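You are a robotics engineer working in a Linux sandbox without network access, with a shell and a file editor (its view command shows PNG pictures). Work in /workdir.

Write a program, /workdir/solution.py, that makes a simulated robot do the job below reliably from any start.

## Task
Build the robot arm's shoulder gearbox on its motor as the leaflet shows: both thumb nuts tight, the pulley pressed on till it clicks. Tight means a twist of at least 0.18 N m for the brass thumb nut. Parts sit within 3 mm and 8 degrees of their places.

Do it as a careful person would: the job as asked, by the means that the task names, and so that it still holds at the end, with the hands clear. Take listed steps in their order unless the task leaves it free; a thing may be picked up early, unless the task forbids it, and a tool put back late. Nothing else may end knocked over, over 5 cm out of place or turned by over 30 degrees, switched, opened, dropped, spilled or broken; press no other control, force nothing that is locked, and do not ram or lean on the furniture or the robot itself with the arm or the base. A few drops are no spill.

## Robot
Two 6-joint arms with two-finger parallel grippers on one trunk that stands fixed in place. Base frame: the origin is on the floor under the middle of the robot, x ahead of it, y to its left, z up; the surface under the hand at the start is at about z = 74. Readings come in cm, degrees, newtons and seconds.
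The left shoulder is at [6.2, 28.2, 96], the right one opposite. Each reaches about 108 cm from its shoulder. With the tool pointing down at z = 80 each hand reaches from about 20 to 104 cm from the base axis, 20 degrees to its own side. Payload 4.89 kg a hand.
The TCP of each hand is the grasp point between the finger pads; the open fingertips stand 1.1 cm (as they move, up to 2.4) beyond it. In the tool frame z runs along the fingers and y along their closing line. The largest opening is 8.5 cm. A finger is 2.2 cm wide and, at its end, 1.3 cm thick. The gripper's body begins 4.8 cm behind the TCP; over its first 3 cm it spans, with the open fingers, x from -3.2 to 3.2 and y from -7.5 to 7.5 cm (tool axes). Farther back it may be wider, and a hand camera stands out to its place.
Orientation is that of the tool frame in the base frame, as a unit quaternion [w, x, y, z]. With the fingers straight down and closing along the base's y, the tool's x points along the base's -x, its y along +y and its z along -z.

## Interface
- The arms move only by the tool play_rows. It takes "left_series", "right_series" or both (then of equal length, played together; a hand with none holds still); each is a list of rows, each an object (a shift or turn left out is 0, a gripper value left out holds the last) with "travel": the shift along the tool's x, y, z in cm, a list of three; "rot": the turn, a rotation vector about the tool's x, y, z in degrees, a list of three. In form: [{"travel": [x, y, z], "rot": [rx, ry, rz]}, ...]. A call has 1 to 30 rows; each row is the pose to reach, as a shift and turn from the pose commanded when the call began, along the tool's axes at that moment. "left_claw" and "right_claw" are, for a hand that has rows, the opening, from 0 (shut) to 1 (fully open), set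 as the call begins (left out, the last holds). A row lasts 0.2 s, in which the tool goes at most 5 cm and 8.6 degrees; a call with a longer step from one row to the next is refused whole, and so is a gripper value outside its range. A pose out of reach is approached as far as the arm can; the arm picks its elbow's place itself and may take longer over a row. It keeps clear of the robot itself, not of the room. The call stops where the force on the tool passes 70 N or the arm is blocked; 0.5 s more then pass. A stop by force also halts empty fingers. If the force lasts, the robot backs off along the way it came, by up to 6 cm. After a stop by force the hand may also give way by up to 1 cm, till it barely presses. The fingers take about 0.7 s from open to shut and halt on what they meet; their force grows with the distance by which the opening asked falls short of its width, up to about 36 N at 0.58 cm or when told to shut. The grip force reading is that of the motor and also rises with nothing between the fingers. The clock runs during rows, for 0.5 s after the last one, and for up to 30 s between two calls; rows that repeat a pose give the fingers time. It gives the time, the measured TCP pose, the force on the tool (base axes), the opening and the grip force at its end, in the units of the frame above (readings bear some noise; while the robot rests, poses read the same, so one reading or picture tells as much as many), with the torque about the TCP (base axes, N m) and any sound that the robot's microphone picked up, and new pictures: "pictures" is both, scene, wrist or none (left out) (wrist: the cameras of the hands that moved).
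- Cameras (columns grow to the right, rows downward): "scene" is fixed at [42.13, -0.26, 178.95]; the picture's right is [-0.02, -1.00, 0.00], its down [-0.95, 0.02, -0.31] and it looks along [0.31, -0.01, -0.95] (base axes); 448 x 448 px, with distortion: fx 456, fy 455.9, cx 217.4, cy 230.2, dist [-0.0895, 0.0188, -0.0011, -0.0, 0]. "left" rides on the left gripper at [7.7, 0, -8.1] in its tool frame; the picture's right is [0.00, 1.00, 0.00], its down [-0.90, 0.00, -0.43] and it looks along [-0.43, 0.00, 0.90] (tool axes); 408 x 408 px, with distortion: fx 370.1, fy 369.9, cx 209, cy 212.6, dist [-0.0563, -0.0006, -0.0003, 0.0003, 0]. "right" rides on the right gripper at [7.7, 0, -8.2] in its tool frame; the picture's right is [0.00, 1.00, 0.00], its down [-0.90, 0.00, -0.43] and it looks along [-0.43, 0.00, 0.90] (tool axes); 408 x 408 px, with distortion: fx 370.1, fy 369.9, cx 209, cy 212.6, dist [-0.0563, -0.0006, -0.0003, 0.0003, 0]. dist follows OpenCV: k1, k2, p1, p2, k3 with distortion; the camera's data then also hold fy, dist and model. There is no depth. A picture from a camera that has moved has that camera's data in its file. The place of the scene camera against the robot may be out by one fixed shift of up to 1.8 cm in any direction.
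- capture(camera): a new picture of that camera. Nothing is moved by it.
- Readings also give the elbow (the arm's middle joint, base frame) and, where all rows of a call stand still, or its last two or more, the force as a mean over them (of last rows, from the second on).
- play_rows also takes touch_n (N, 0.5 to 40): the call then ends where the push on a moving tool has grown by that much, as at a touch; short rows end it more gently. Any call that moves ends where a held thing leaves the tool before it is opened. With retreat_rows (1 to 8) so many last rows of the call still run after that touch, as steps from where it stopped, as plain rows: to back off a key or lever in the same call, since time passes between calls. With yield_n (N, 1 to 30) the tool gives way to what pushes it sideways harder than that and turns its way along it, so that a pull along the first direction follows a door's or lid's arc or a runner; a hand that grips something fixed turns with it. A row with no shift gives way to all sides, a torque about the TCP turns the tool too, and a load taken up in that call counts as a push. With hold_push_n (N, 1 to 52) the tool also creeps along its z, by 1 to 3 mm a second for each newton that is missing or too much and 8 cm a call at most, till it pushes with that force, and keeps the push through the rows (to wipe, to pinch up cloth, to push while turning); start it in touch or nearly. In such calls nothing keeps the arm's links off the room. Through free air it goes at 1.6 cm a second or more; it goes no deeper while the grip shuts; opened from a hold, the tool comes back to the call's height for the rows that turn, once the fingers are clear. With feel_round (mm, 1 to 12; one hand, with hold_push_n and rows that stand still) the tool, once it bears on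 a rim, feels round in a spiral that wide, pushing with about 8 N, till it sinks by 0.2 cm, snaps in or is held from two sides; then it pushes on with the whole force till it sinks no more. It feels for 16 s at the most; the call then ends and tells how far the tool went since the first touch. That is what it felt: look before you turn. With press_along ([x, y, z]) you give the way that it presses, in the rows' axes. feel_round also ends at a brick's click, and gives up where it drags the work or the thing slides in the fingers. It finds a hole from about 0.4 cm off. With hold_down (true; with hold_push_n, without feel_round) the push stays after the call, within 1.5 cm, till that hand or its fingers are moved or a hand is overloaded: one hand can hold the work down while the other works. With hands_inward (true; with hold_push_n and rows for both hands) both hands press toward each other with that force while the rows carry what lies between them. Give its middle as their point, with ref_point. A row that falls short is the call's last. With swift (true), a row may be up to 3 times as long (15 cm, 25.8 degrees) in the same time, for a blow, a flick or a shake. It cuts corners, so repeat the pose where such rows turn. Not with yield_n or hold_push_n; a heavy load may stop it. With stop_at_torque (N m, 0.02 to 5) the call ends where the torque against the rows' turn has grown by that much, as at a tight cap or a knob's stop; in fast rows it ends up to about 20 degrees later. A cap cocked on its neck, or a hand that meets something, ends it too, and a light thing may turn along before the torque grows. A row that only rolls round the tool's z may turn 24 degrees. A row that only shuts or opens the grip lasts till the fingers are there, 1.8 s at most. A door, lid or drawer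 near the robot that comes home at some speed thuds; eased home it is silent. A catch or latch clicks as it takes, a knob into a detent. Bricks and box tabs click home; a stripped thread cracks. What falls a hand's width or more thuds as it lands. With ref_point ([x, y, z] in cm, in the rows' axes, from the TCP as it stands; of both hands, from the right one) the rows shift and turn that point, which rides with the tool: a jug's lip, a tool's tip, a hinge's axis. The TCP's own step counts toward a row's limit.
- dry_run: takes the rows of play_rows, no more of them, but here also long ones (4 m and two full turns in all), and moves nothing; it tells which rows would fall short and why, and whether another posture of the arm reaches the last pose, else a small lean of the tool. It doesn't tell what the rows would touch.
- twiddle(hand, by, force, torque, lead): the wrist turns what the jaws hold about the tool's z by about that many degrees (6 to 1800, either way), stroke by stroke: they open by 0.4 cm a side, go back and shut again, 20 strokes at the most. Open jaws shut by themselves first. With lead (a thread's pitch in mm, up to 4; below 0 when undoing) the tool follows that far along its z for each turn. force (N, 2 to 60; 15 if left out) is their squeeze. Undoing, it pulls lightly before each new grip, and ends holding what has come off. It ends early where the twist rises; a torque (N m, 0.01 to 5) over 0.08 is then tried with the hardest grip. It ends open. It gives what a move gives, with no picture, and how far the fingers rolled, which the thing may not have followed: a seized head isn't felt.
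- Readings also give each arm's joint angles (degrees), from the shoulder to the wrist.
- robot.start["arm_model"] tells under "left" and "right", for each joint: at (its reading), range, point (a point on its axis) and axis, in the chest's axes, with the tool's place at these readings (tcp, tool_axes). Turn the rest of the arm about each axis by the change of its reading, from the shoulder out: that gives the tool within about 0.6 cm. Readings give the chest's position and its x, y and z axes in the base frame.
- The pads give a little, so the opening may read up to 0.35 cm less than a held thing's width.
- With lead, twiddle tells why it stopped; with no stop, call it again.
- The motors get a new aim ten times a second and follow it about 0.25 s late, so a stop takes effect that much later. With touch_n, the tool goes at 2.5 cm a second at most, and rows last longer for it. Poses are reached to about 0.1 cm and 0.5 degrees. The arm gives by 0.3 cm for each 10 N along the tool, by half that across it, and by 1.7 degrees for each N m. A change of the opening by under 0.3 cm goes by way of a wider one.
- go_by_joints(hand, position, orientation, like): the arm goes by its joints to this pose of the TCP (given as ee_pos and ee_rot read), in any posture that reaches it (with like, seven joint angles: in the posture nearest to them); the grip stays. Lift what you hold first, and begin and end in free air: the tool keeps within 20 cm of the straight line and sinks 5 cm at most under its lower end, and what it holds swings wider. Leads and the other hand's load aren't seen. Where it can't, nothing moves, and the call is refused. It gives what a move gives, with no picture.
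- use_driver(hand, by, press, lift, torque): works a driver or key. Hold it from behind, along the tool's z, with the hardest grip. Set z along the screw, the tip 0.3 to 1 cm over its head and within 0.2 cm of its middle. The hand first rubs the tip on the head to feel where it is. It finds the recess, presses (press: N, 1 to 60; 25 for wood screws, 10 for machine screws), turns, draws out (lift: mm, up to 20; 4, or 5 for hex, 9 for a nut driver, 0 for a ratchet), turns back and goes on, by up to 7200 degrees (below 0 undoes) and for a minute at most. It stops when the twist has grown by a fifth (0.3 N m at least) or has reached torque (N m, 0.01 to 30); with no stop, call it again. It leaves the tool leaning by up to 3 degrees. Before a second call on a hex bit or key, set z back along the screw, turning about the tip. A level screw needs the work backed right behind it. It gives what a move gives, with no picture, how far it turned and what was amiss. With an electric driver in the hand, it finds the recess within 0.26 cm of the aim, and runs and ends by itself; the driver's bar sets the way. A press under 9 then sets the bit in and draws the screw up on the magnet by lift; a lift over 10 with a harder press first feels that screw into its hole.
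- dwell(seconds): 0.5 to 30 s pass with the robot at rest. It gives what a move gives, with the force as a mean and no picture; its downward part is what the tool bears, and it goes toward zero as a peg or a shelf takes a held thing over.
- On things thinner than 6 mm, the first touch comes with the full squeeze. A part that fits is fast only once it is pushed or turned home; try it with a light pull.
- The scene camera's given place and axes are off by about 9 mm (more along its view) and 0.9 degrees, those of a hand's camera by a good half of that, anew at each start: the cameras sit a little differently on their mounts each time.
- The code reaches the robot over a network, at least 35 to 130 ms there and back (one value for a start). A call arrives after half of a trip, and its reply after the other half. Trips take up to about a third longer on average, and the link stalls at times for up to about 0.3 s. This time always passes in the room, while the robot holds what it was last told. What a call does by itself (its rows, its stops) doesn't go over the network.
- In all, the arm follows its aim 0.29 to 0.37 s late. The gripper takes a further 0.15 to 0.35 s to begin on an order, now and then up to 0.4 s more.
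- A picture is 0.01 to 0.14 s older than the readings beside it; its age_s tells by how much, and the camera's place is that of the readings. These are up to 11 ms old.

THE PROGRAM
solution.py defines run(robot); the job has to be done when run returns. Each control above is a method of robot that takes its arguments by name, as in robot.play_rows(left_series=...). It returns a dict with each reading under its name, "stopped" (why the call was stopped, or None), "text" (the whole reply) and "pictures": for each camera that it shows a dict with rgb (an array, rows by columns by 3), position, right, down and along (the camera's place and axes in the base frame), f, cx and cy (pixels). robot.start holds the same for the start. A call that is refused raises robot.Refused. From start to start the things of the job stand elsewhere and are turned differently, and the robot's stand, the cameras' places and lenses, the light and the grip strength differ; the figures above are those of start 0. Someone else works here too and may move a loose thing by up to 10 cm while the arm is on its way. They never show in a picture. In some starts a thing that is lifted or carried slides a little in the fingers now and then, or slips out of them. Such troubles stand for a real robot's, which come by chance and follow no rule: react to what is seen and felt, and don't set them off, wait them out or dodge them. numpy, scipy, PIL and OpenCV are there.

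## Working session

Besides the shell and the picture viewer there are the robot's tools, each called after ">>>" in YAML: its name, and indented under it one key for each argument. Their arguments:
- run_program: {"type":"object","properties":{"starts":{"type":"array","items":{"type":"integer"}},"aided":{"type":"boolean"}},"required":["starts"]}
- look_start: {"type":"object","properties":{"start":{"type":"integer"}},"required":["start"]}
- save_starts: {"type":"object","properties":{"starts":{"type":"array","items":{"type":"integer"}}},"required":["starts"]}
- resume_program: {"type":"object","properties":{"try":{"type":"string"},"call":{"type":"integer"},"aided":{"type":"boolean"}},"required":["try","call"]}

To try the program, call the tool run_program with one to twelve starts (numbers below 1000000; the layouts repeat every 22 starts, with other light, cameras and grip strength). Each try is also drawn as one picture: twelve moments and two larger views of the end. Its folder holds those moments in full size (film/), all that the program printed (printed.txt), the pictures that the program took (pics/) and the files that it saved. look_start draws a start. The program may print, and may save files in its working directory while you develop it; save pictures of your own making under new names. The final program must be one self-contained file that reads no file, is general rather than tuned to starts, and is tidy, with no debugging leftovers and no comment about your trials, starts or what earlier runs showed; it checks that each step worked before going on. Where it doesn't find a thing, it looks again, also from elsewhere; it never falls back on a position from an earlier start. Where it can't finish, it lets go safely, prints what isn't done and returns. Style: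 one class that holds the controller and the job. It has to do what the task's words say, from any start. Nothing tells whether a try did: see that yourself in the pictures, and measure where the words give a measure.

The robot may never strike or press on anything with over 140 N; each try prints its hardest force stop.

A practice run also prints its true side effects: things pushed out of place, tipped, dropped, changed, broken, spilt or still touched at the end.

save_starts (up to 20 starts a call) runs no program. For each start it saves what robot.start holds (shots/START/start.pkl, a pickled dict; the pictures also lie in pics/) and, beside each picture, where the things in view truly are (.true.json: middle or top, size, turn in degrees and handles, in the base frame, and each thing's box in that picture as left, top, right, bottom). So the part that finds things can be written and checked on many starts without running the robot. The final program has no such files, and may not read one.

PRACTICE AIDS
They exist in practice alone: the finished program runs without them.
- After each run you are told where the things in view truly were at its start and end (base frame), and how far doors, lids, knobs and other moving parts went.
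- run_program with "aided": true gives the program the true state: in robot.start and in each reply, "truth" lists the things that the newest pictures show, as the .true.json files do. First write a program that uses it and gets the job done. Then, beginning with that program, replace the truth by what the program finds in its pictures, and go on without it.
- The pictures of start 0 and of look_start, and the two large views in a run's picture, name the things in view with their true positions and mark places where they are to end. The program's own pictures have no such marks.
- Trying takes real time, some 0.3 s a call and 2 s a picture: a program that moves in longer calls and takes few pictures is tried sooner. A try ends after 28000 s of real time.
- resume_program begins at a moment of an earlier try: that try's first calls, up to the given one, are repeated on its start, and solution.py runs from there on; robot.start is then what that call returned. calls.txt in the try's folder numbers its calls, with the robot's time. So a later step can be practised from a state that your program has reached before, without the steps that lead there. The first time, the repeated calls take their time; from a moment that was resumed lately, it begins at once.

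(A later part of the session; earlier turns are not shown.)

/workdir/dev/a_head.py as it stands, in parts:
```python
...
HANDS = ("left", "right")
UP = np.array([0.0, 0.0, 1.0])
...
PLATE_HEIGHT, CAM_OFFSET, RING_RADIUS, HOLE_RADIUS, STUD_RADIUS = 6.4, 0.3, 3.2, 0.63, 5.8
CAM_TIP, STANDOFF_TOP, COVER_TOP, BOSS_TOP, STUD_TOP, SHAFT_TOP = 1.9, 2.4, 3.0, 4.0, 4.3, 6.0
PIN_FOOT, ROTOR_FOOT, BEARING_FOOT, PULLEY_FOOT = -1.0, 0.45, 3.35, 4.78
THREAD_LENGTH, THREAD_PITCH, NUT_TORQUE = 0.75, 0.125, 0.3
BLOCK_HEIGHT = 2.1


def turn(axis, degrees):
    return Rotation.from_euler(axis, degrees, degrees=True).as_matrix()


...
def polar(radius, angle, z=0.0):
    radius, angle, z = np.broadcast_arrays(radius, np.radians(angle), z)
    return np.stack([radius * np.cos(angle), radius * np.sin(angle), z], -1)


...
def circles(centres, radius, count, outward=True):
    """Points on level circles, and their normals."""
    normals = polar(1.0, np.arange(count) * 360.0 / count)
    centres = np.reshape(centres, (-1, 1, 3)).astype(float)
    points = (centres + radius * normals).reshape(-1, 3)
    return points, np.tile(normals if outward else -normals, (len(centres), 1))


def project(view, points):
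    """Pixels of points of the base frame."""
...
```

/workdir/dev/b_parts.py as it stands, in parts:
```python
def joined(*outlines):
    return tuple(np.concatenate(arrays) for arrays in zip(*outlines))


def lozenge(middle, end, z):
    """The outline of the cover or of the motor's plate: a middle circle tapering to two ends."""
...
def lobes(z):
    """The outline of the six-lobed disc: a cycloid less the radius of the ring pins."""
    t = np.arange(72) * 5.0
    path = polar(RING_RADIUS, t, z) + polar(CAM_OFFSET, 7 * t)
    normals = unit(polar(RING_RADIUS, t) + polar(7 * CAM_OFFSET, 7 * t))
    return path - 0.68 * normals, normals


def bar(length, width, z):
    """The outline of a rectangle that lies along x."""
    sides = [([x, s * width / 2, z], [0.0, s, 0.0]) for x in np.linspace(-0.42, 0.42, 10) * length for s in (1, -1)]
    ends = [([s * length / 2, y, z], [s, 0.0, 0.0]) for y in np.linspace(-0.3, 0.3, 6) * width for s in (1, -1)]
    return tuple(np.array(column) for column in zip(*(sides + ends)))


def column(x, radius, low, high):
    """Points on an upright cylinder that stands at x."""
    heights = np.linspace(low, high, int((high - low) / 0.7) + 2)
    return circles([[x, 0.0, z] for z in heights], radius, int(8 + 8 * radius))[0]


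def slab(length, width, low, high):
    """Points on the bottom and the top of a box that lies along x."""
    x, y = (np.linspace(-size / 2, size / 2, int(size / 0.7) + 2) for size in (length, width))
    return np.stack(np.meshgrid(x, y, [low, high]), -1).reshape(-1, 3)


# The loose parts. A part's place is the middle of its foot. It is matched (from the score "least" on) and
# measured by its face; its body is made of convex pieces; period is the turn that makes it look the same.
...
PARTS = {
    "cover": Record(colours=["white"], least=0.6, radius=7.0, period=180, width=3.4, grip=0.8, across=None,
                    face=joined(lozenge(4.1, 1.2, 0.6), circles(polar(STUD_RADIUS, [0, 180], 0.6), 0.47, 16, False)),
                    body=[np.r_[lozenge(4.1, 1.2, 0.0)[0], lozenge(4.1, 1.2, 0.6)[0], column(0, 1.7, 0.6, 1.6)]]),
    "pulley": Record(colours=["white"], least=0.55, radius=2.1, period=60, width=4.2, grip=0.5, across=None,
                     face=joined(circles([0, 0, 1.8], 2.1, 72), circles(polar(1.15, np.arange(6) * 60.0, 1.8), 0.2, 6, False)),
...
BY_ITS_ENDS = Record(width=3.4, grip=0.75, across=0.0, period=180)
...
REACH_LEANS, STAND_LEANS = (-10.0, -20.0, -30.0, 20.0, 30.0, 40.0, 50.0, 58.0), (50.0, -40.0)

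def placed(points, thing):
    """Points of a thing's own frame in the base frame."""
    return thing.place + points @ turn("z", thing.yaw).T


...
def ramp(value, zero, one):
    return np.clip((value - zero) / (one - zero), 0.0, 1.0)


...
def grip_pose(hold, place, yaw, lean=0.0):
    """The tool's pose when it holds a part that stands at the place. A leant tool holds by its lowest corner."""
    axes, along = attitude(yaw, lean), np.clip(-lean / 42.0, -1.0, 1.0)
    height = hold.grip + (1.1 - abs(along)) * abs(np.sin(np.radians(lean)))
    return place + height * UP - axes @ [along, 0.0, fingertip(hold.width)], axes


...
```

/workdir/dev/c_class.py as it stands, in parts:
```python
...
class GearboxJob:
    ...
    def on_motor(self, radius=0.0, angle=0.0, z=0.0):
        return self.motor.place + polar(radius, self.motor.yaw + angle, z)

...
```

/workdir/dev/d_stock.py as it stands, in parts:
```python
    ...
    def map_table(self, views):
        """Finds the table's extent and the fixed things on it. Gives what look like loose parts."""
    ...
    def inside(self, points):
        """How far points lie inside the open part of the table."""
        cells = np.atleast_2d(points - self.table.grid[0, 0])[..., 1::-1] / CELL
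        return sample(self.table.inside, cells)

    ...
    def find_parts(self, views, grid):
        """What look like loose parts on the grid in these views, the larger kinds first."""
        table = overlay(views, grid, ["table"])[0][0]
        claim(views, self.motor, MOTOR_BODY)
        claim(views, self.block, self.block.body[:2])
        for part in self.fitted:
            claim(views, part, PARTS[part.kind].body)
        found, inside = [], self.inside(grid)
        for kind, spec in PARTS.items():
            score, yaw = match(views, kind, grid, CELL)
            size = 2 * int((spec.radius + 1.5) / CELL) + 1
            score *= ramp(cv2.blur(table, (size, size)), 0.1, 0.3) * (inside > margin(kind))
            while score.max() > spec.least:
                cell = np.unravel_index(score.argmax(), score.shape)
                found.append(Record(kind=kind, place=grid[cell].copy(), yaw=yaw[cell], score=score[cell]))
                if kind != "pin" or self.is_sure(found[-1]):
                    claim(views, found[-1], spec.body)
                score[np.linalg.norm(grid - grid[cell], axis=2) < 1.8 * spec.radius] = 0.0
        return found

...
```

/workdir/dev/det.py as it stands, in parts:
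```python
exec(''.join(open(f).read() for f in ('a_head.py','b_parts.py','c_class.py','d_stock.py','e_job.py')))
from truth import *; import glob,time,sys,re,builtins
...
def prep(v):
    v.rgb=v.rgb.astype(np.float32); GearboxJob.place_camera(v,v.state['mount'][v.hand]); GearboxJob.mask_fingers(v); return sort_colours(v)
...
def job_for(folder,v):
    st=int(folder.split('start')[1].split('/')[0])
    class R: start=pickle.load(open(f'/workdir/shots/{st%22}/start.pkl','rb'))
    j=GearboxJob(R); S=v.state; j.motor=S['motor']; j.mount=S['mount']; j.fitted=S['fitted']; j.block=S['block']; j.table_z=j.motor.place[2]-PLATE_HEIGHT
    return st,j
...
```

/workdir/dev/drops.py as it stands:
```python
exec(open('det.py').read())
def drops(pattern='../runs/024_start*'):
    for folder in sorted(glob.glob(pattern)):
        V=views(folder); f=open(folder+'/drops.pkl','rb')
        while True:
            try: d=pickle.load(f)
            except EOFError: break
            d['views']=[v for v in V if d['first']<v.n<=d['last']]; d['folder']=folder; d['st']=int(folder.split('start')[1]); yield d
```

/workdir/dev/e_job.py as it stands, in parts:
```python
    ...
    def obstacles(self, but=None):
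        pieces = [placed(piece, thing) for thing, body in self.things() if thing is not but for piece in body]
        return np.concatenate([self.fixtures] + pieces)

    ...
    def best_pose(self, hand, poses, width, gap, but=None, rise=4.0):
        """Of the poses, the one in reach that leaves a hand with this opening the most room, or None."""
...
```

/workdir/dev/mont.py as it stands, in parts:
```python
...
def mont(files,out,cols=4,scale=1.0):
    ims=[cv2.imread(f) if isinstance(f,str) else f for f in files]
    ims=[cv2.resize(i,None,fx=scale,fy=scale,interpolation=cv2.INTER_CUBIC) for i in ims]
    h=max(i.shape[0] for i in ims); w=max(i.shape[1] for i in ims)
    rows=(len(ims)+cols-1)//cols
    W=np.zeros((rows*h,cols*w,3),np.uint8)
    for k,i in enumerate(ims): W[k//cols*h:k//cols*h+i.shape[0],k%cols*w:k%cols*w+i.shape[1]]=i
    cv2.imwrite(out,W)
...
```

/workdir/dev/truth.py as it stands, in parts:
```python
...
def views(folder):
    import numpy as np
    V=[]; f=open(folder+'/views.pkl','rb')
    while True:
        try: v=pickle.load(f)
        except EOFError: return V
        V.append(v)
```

View /tmp/m1.png

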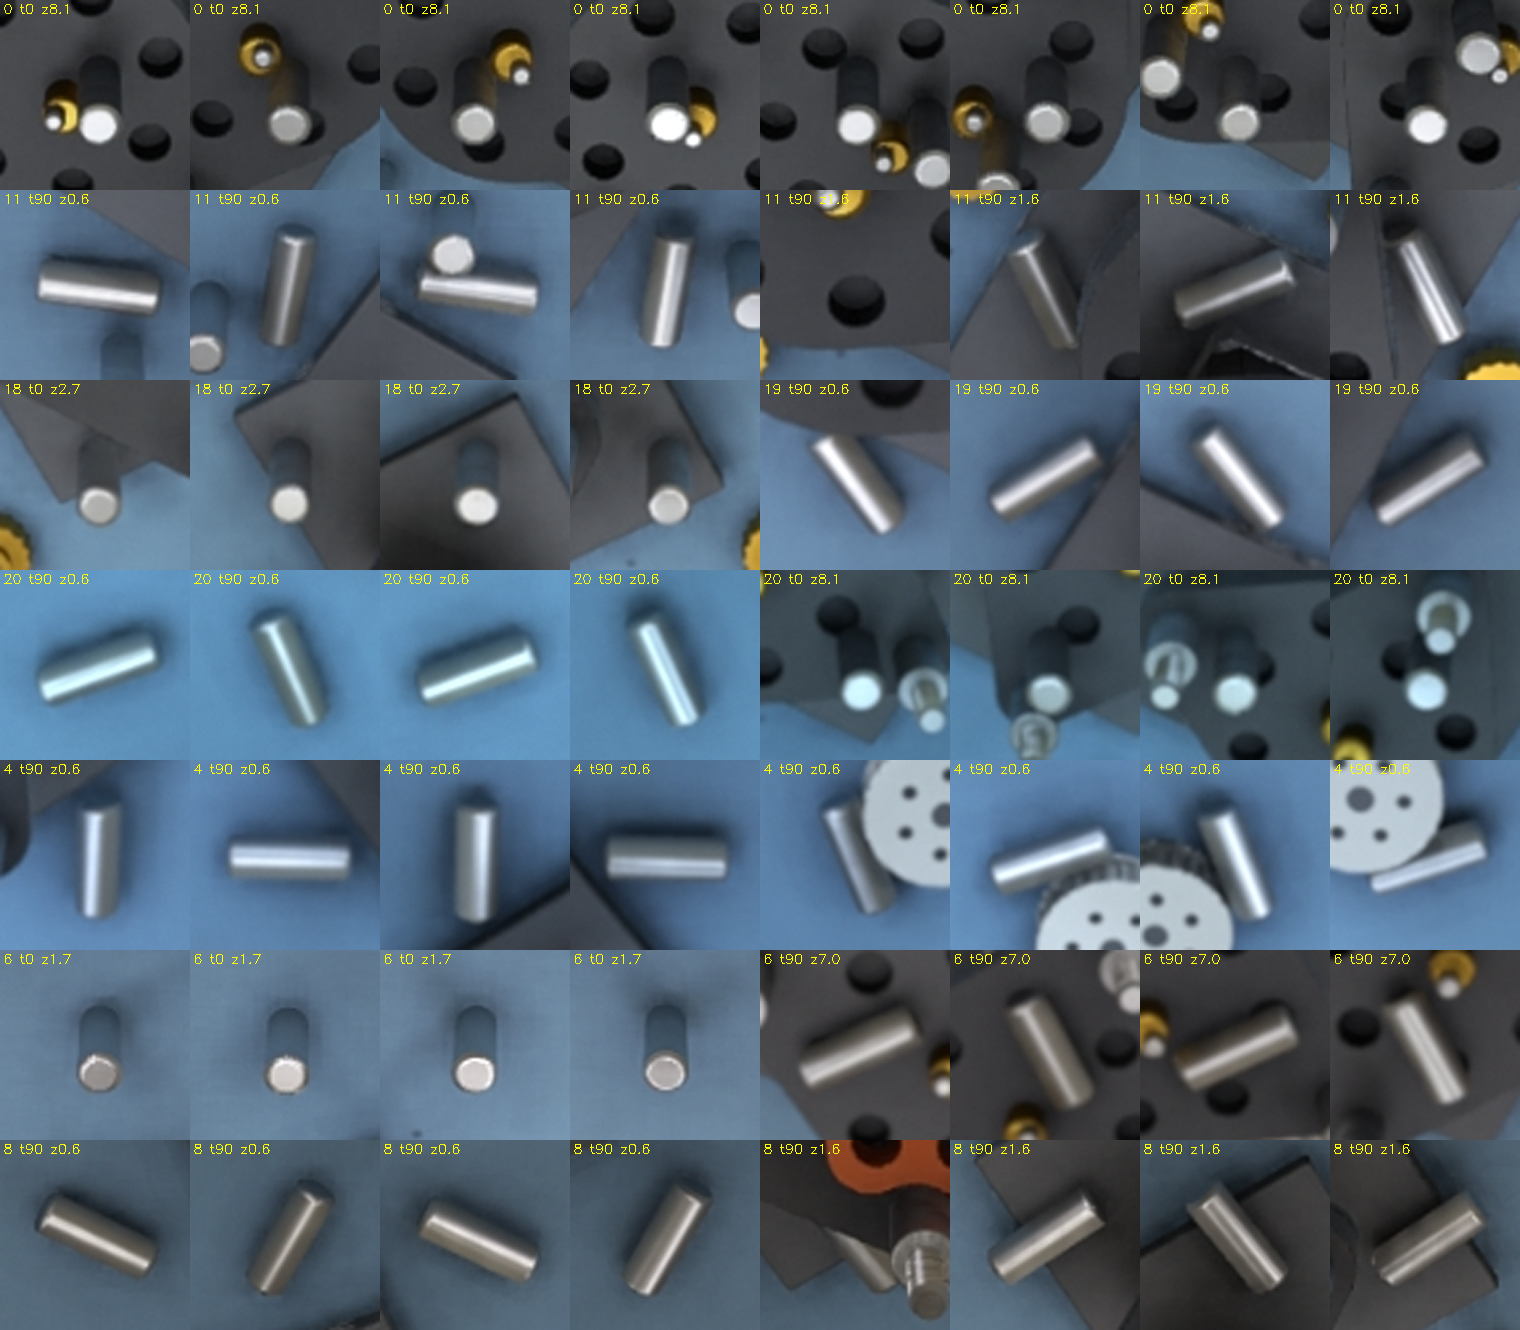

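View /tmp/m.png

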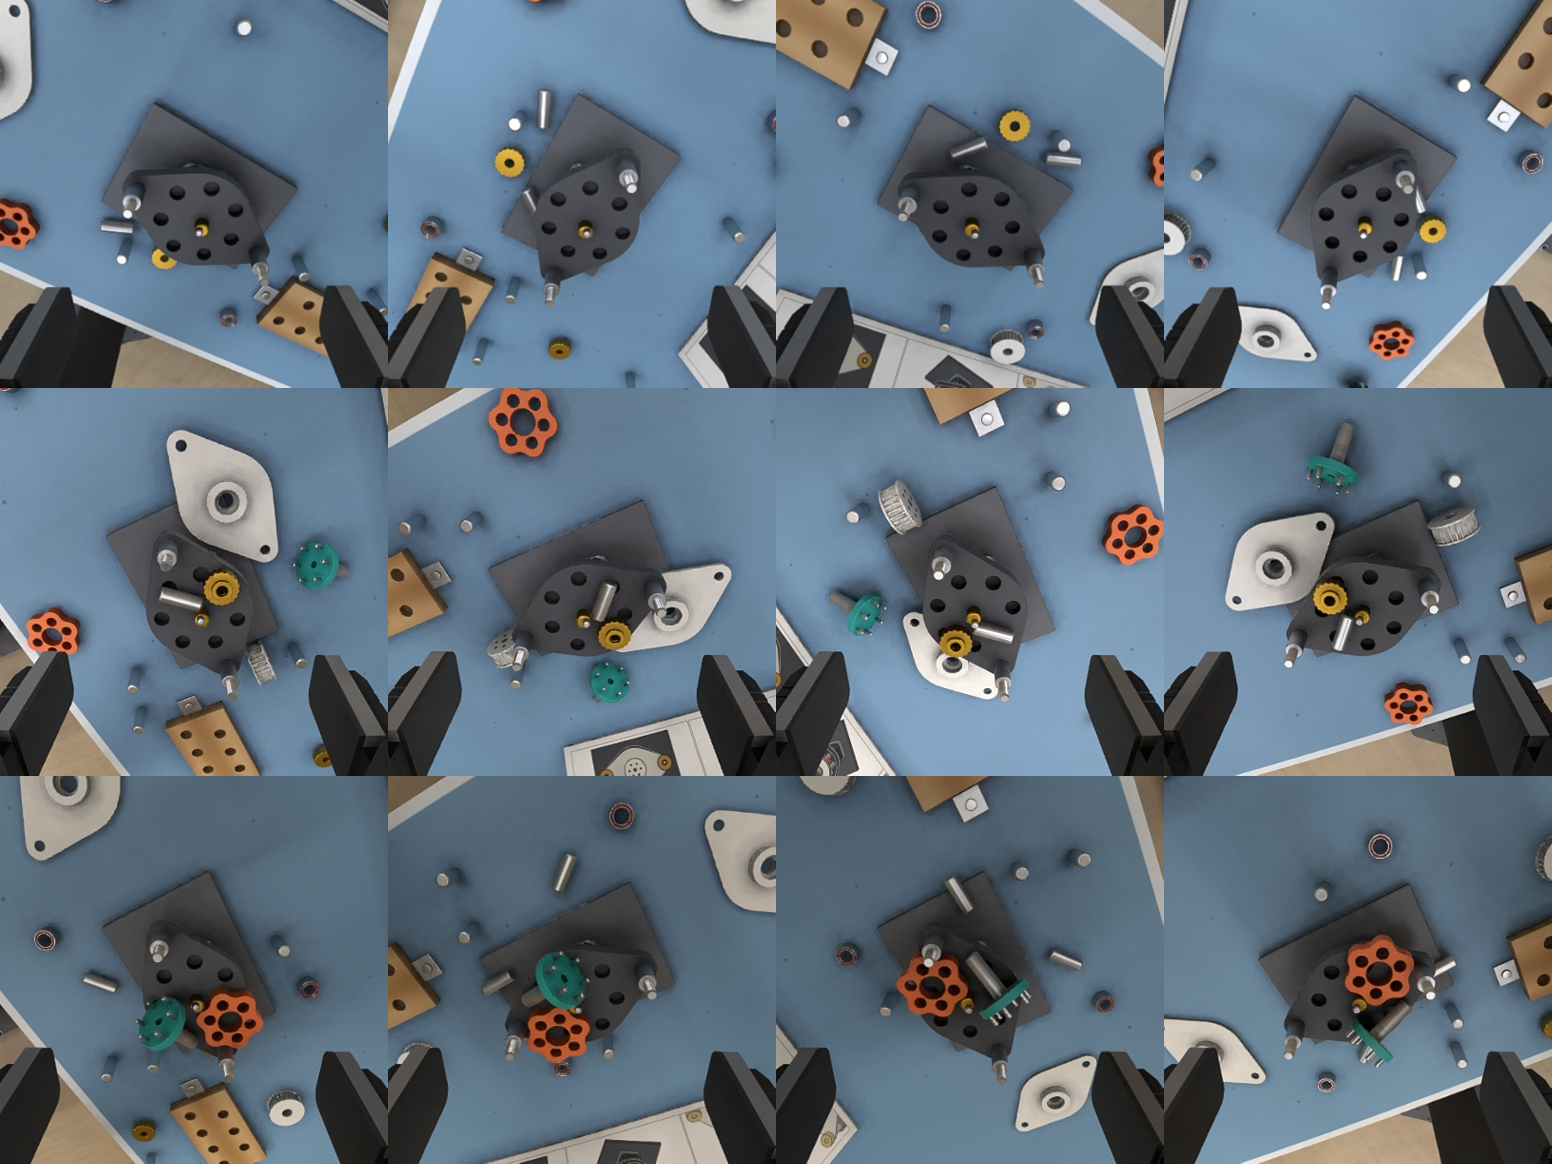

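```bash
cd /workdir/dev; cat > t15.py <<'E'
exec(open('drops.py').read())
rng=np.random.default_rng(0)
def feasible(j,part,hold,leans,offs=(0.0,),dys=(0.0,),extra=0.0):
    yaws=np.arange(0,360,10.) if hold.across is None else np.concatenate([part.yaw+hold.across-90+d+np.arange(0,360,hold.period) for d in dys])
    poses=[grip_pose(hold,part.place+polar(o,y),y,l) for l in leans for y in yaws for o in offs]
    return any(j.best_pose(h,poses,hold.width+extra,2.0 if hold is BY_ITS_ENDS else 1.0,part) for h in HANDS)
res={}
for st in (4,8,13,21):
    f=f'../runs/022_start{st}'; V=views(f); S=[prep(v) for v in V[20:28]]
    _,j=job_for(f,V[28]); j.fitted=[]; j.map_table(S)
    j.fitted=[Record(kind='disc',place=j.on_motor(CAM_OFFSET),yaw=0.)]+[Record(kind='pin',place=j.on_motor(RING_RADIUS,h*360/7,PIN_FOOT),yaw=0.) for h in (0,3,4)]
    O=j.obstacles(); spec=PARTS['lying pin']
    for where in ('base','by base','by part','top'):
        n=0
        while n<10:
            yaw=rng.uniform(0,180); R=turn('z',j.motor.yaw)
            if where=='base': p=j.motor.place+R@[rng.uniform(-8,8),rng.uniform(-5.6,5.6),1.1-6.4]
            elif where=='by base': p=j.motor.place+R@[rng.uniform(-11,11),rng.uniform(-8,8),-6.4]
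            elif where=='top':
                p=j.motor.place+R@[rng.uniform(-6,6),rng.uniform(-4,4),rng.choice([0,1.2])]
                loc=R.T@(p-j.motor.place)
                if (loc[2]>1 and np.hypot(*loc[:2])>2.5) or abs(loc[0])/7.5+abs(loc[1])/5.5>1: continue
            else: p=j.parts[rng.integers(len(j.parts))].place+np.r_[rng.uniform(-4,4,2),0]
            part=Record(kind='lying pin',place=p,yaw=yaw)
            ax=p+polar(np.linspace(-1.4,1.4,8),yaw); o=O[(O[:,2]>p[2]+0.3)&(O[:,2]<p[2]+1.5)]; dmin=cdist(ax[:,:2],o[:,:2]).min()
            if dmin<0.62 or (where.startswith('by') and dmin>1.0): continue
            if where=='base' and np.linalg.norm((ax-j.motor.place)[:,:2],axis=1).min()<3.6: continue
            if where=='by part' and (j.inside(p)<2 or min(np.linalg.norm(q.place-p)/PARTS[q.kind].radius for q in j.parts)<1): continue
            n+=1; L=(0.0,)+REACH_LEANS
            a=feasible(j,part,spec,L) or feasible(j,part,BY_ITS_ENDS,(0.0,))
            b=a or feasible(j,part,spec,L,(-1.3,1.3)) or feasible(j,part,BY_ITS_ENDS,L,(-0.7,0,0.7))
            c=b or feasible(j,part,spec,L,(0,-1.3,1.3),(-25,25),0.8)
            top=Record(width=0.0,grip=1.2,across=None); 
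            poses=[grip_pose(top,p+polar(o,y),y,l) for l in L for y in np.arange(0,360,20.) for o in (-0.7,0,0.7)]
            d=c or any(j.best_pose(h,poses,0,0,part) for h in HANDS)
            res.setdefault(where,[]).append((a,b,c,d))
for k,v in res.items(): print(k,np.mean(v,0))
E
time python t15.py
```

```text
base [0.57 0.95 0.97 1.  ]
by base [0.4  0.68 0.78 1.  ]
by part [0.42 0.8  0.88 1.  ]
top [0.38 0.8  0.93 1.  ]
real	2m56.560s
user	2m53.166s
sys	0m2.959s
```

```bash
cd /workdir/dev; python - <<'E'
s=open('b_parts.py').read()
head=s[:s.index('# The loose parts.')]
tail=s[s.index('def placed(points, thing):'):]
mid='''def upright(colours, radius, width, grip, face, body, shape=None, least=0.55, period=0, across=None):
    """A kind of loose part; its place is the middle of its foot. Its face is matched in the colours, from the score
    least on. Its body, and its shape as the first colour shows it, are made of convex pieces; period is the turn
    that makes it look the same. The fingers close on width, with their tips grip over the foot, and in the
    direction across if that is given."""
    return Record(colours=colours, radius=radius, width=width, grip=grip, face=face, body=body, shape=shape or body,
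                  least=least, period=period, across=across, tilt=0.0, foot=np.zeros(3))


def tipped(kind, tilt, pivot, grip, back, then, **changes):
    """The part tilted about its y axis, with the point pivot of its axis over its place. Taken at back along its
    x axis and turned in the air, it is set down as the kind then."""
    spec, axes = PARTS[kind], turn("y", tilt)
    foot = -pivot * axes[:, 2] * [1.0, 1.0, 0.0] - (np.concatenate(spec.body) @ axes[2]).min() * UP
    body = [foot + piece @ axes.T for piece in spec.body]
    pose = dict(tilt=tilt, foot=foot, body=body, shape=body, grip=grip, back=back, then=then, face=None,
                radius=np.linalg.norm(np.concatenate(body)[:, :2], axis=1).max(),
                period=0 if tilt == 180 else 360, across=None if tilt == 180 else 90.0)
    return Record(**{**vars(spec), **pose, **changes})


PARTS = {
    "cover": upright(["white"], 7.0, 3.4, 0.8, least=0.6, period=180,
                     face=joined(lozenge(4.1, 1.2, 0.6), circles(polar(STUD_RADIUS, [0, 180], 0.6), 0.47, 16, False)),
                     body=[np.r_[lozenge(4.1, 1.2, 0.0)[0], lozenge(4.1, 1.2, 0.6)[0], column(0, 1.7, 0.6, 1.6)]]),
    "pulley": upright(["white"], 2.1, 4.2, 0.5, period=60,
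                      face=joined(circles([0, 0, 1.8], 2.1, 72), circles(polar(1.15, SIXTHS, 1.8), 0.2, 6, False)),
                      body=[column(0, 2.1, 0.0, 1.8)], shape=[column(0, 2.1, 1.5, 1.8)]),
    "disc": upright(["orange", "lit orange"], 2.8, 5.1, 0.3, least=0.5, period=60, across=30.0,
                    face=joined(lobes(1.2), circles([0, 0, 1.2], 1.03, 24, False),
                                circles(polar(1.7, SIXTHS, 1.2), 0.52, 12, False)),
                    body=[np.r_[lobes(0.0)[0], lobes(1.2)[0]]]),
    "rotor": upright(["teal"], 2.2, 1.2, 2.6, face=circles([0, 0, 1.4], 2.2, 48), shape=[column(0, 2.2, 0.8, 1.4)],
                     body=[column(0, 2.2, 0.8, 1.4), column(0, 1.9, 0.0, 0.8), column(0, 0.6, 1.4, 5.5)]),
    "nut": upright(["brass"], 1.4, 2.8, 0.4, face=circles([0, 0, 1.4], 1.35, 48),
                   body=[column(0, 1.4, 0.4, 1.4), column(0, 0.8, 0.0, 0.4)]),
    "bearing": upright(["red"], 1.0, 2.0, 0.5, face=circles([0, 0, 1.3], 0.81, 36),
                       body=[column(0, 1.0, 0.0, 1.3)], shape=[column(0, 0.95, 1.2, 1.3)]),
    "pin": upright(["steel", "white"], 0.6, 1.2, 2.45, least=0.75, face=circles([0, 0, 3.36], 0.54, 32),
                   body=[column(0, 0.6, 0.0, 3.4)], shape=[column(0, 0.6, 3.3, 3.4)]),
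}
PARTS.update({
    "lying pin": tipped("pin", 90, 1.7, 0.2, 0.7, "pin", colours=["steel"], least=0.45, period=180,
                        face=bar(3.4, 0.95, 0.9), shape=[slab(3.3, 0.85, 0.7, 1.0)]),
    "lying bearing": tipped("bearing", 90, 0.65, 0.2, 0.9, "bearing", colours=["steel"], period=180,
                            shape=[slab(1.3, 1.4, 1.3, 1.7)]),
    "lying nut": tipped("nut", 90, 0.9, 0.2, 0.7, "nut"),
    "lying pulley": tipped("pulley", 90, 0.9, 0.7, 0.7, "pulley", colours=["steel"]),
    "lying rotor": tipped("rotor", 113, 3.8, 0.2, 0.0, "rotor"),
    "leaning rotor": tipped("rotor", 57, 3.8, 2.0, 0.0, "rotor"),
    "inverted nut": tipped("nut", 180, 0.0, 0.2, 0.2, "lying nut"),
    "inverted pulley": tipped("pulley", 180, 0.0, 0.2, 0.0, "lying pulley"),
})
for k in ("lying rotor", "leaning rotor"):
    PARTS[k].shape = PARTS[k].body[:1]
BY_ITS_ENDS = Record(width=3.4, grip=0.75, across=0.0, period=180)
NEEDED = {"bearing": 2, "disc": 1, "pin": 7, "rotor": 1, "cover": 1, "nut": 2, "pulley": 1}
MOTOR_BODY = [
    np.concatenate([lozenge(4.5, 1.3, z)[0] for z in (0.0, -0.8, -1.6)]),
    column(0, 4.0, -PLATE_HEIGHT, -1.0), slab(16.0, 11.2, -PLATE_HEIGHT, BASE_HEIGHT - PLATE_HEIGHT),
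    column(STUD_RADIUS, 0.7, 0.0, STANDOFF_TOP), column(STUD_RADIUS, 0.4, STANDOFF_TOP, STUD_TOP),
    column(-STUD_RADIUS, 0.7, 0.0, STANDOFF_TOP), column(-STUD_RADIUS, 0.4, STANDOFF_TOP, STUD_TOP),
    column(0, 0.3, 0.0, CAM_TIP),
]
CELL = 0.15
REACH_LEANS, STAND_LEANS = (-10.0, -20.0, -30.0, 20.0, 30.0, 40.0, 50.0, 58.0), (50.0, -40.0)


'''
open('b_parts.py','w').write(head+mid+tail)
s=open('a_head.py').read()
s=s.replace('BLOCK_HEIGHT = 2.1\n','BASE_HEIGHT, BLOCK_HEIGHT = 1.0, 2.1\nSIXTHS = np.arange(6) * 60.0\n')
open('a_head.py','w').write(s)
s=open('d_stock.py').read()
s=s.replace('''        for kind, spec in PARTS.items():
            score, yaw''','''        for kind, spec in PARTS.items():
            if not spec.face:
                continue
            score, yaw''')
open('d_stock.py','w').write(s)
E
cat > t16.py <<'E'
exec(open('drops.py').read())
ims=[]
for d in drops():
    if d['kind'] in sys.argv[1].split(',') and d['new'] and d['new'][0]['centre'][2]>70 and (len(sys.argv)<4 or d['new'][0]['tilt'] not in (0,180) or d['new'][0]['centre'][2]>75.2):
        t=d['new'][0]; r={'cover':120,'rotor':65,'disc':60,'pulley':50}.get(d['kind'],40)
        for v in d['views'][:2]:
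            prep(v); x,y=project(v,np.array(t['centre'])).astype(int)
            red=cv2.GaussianBlur(v.rgb[...,0]+4,(0,0),0.8)
            back=cv2.morphologyEx(cv2.morphologyEx(red,cv2.MORPH_CLOSE,np.ones((3,3))),cv2.MORPH_OPEN,np.ones((31,31)))
            v.masks['shiny']=ramp(np.log(red/back),0.2,0.45)*(1-np.maximum(v.masks['brass'],v.masks['orange']))
            row=[v.rgb[...,::-1]]+[np.repeat(v.masks[m][...,None]*255,3,2) for m in sys.argv[2].split(',')]
            ims+= [cv2.resize(np.pad(i.astype(np.uint8),((r,r),(r,r),(0,0)))[y:y+2*r,x:x+2*r],(125,125)) for i in row]
mont(ims,'/tmp/m.png',12,1)
E
python t16.py pin,bearing,pulley steel,white,shiny odd
```

```text
(no output)
```

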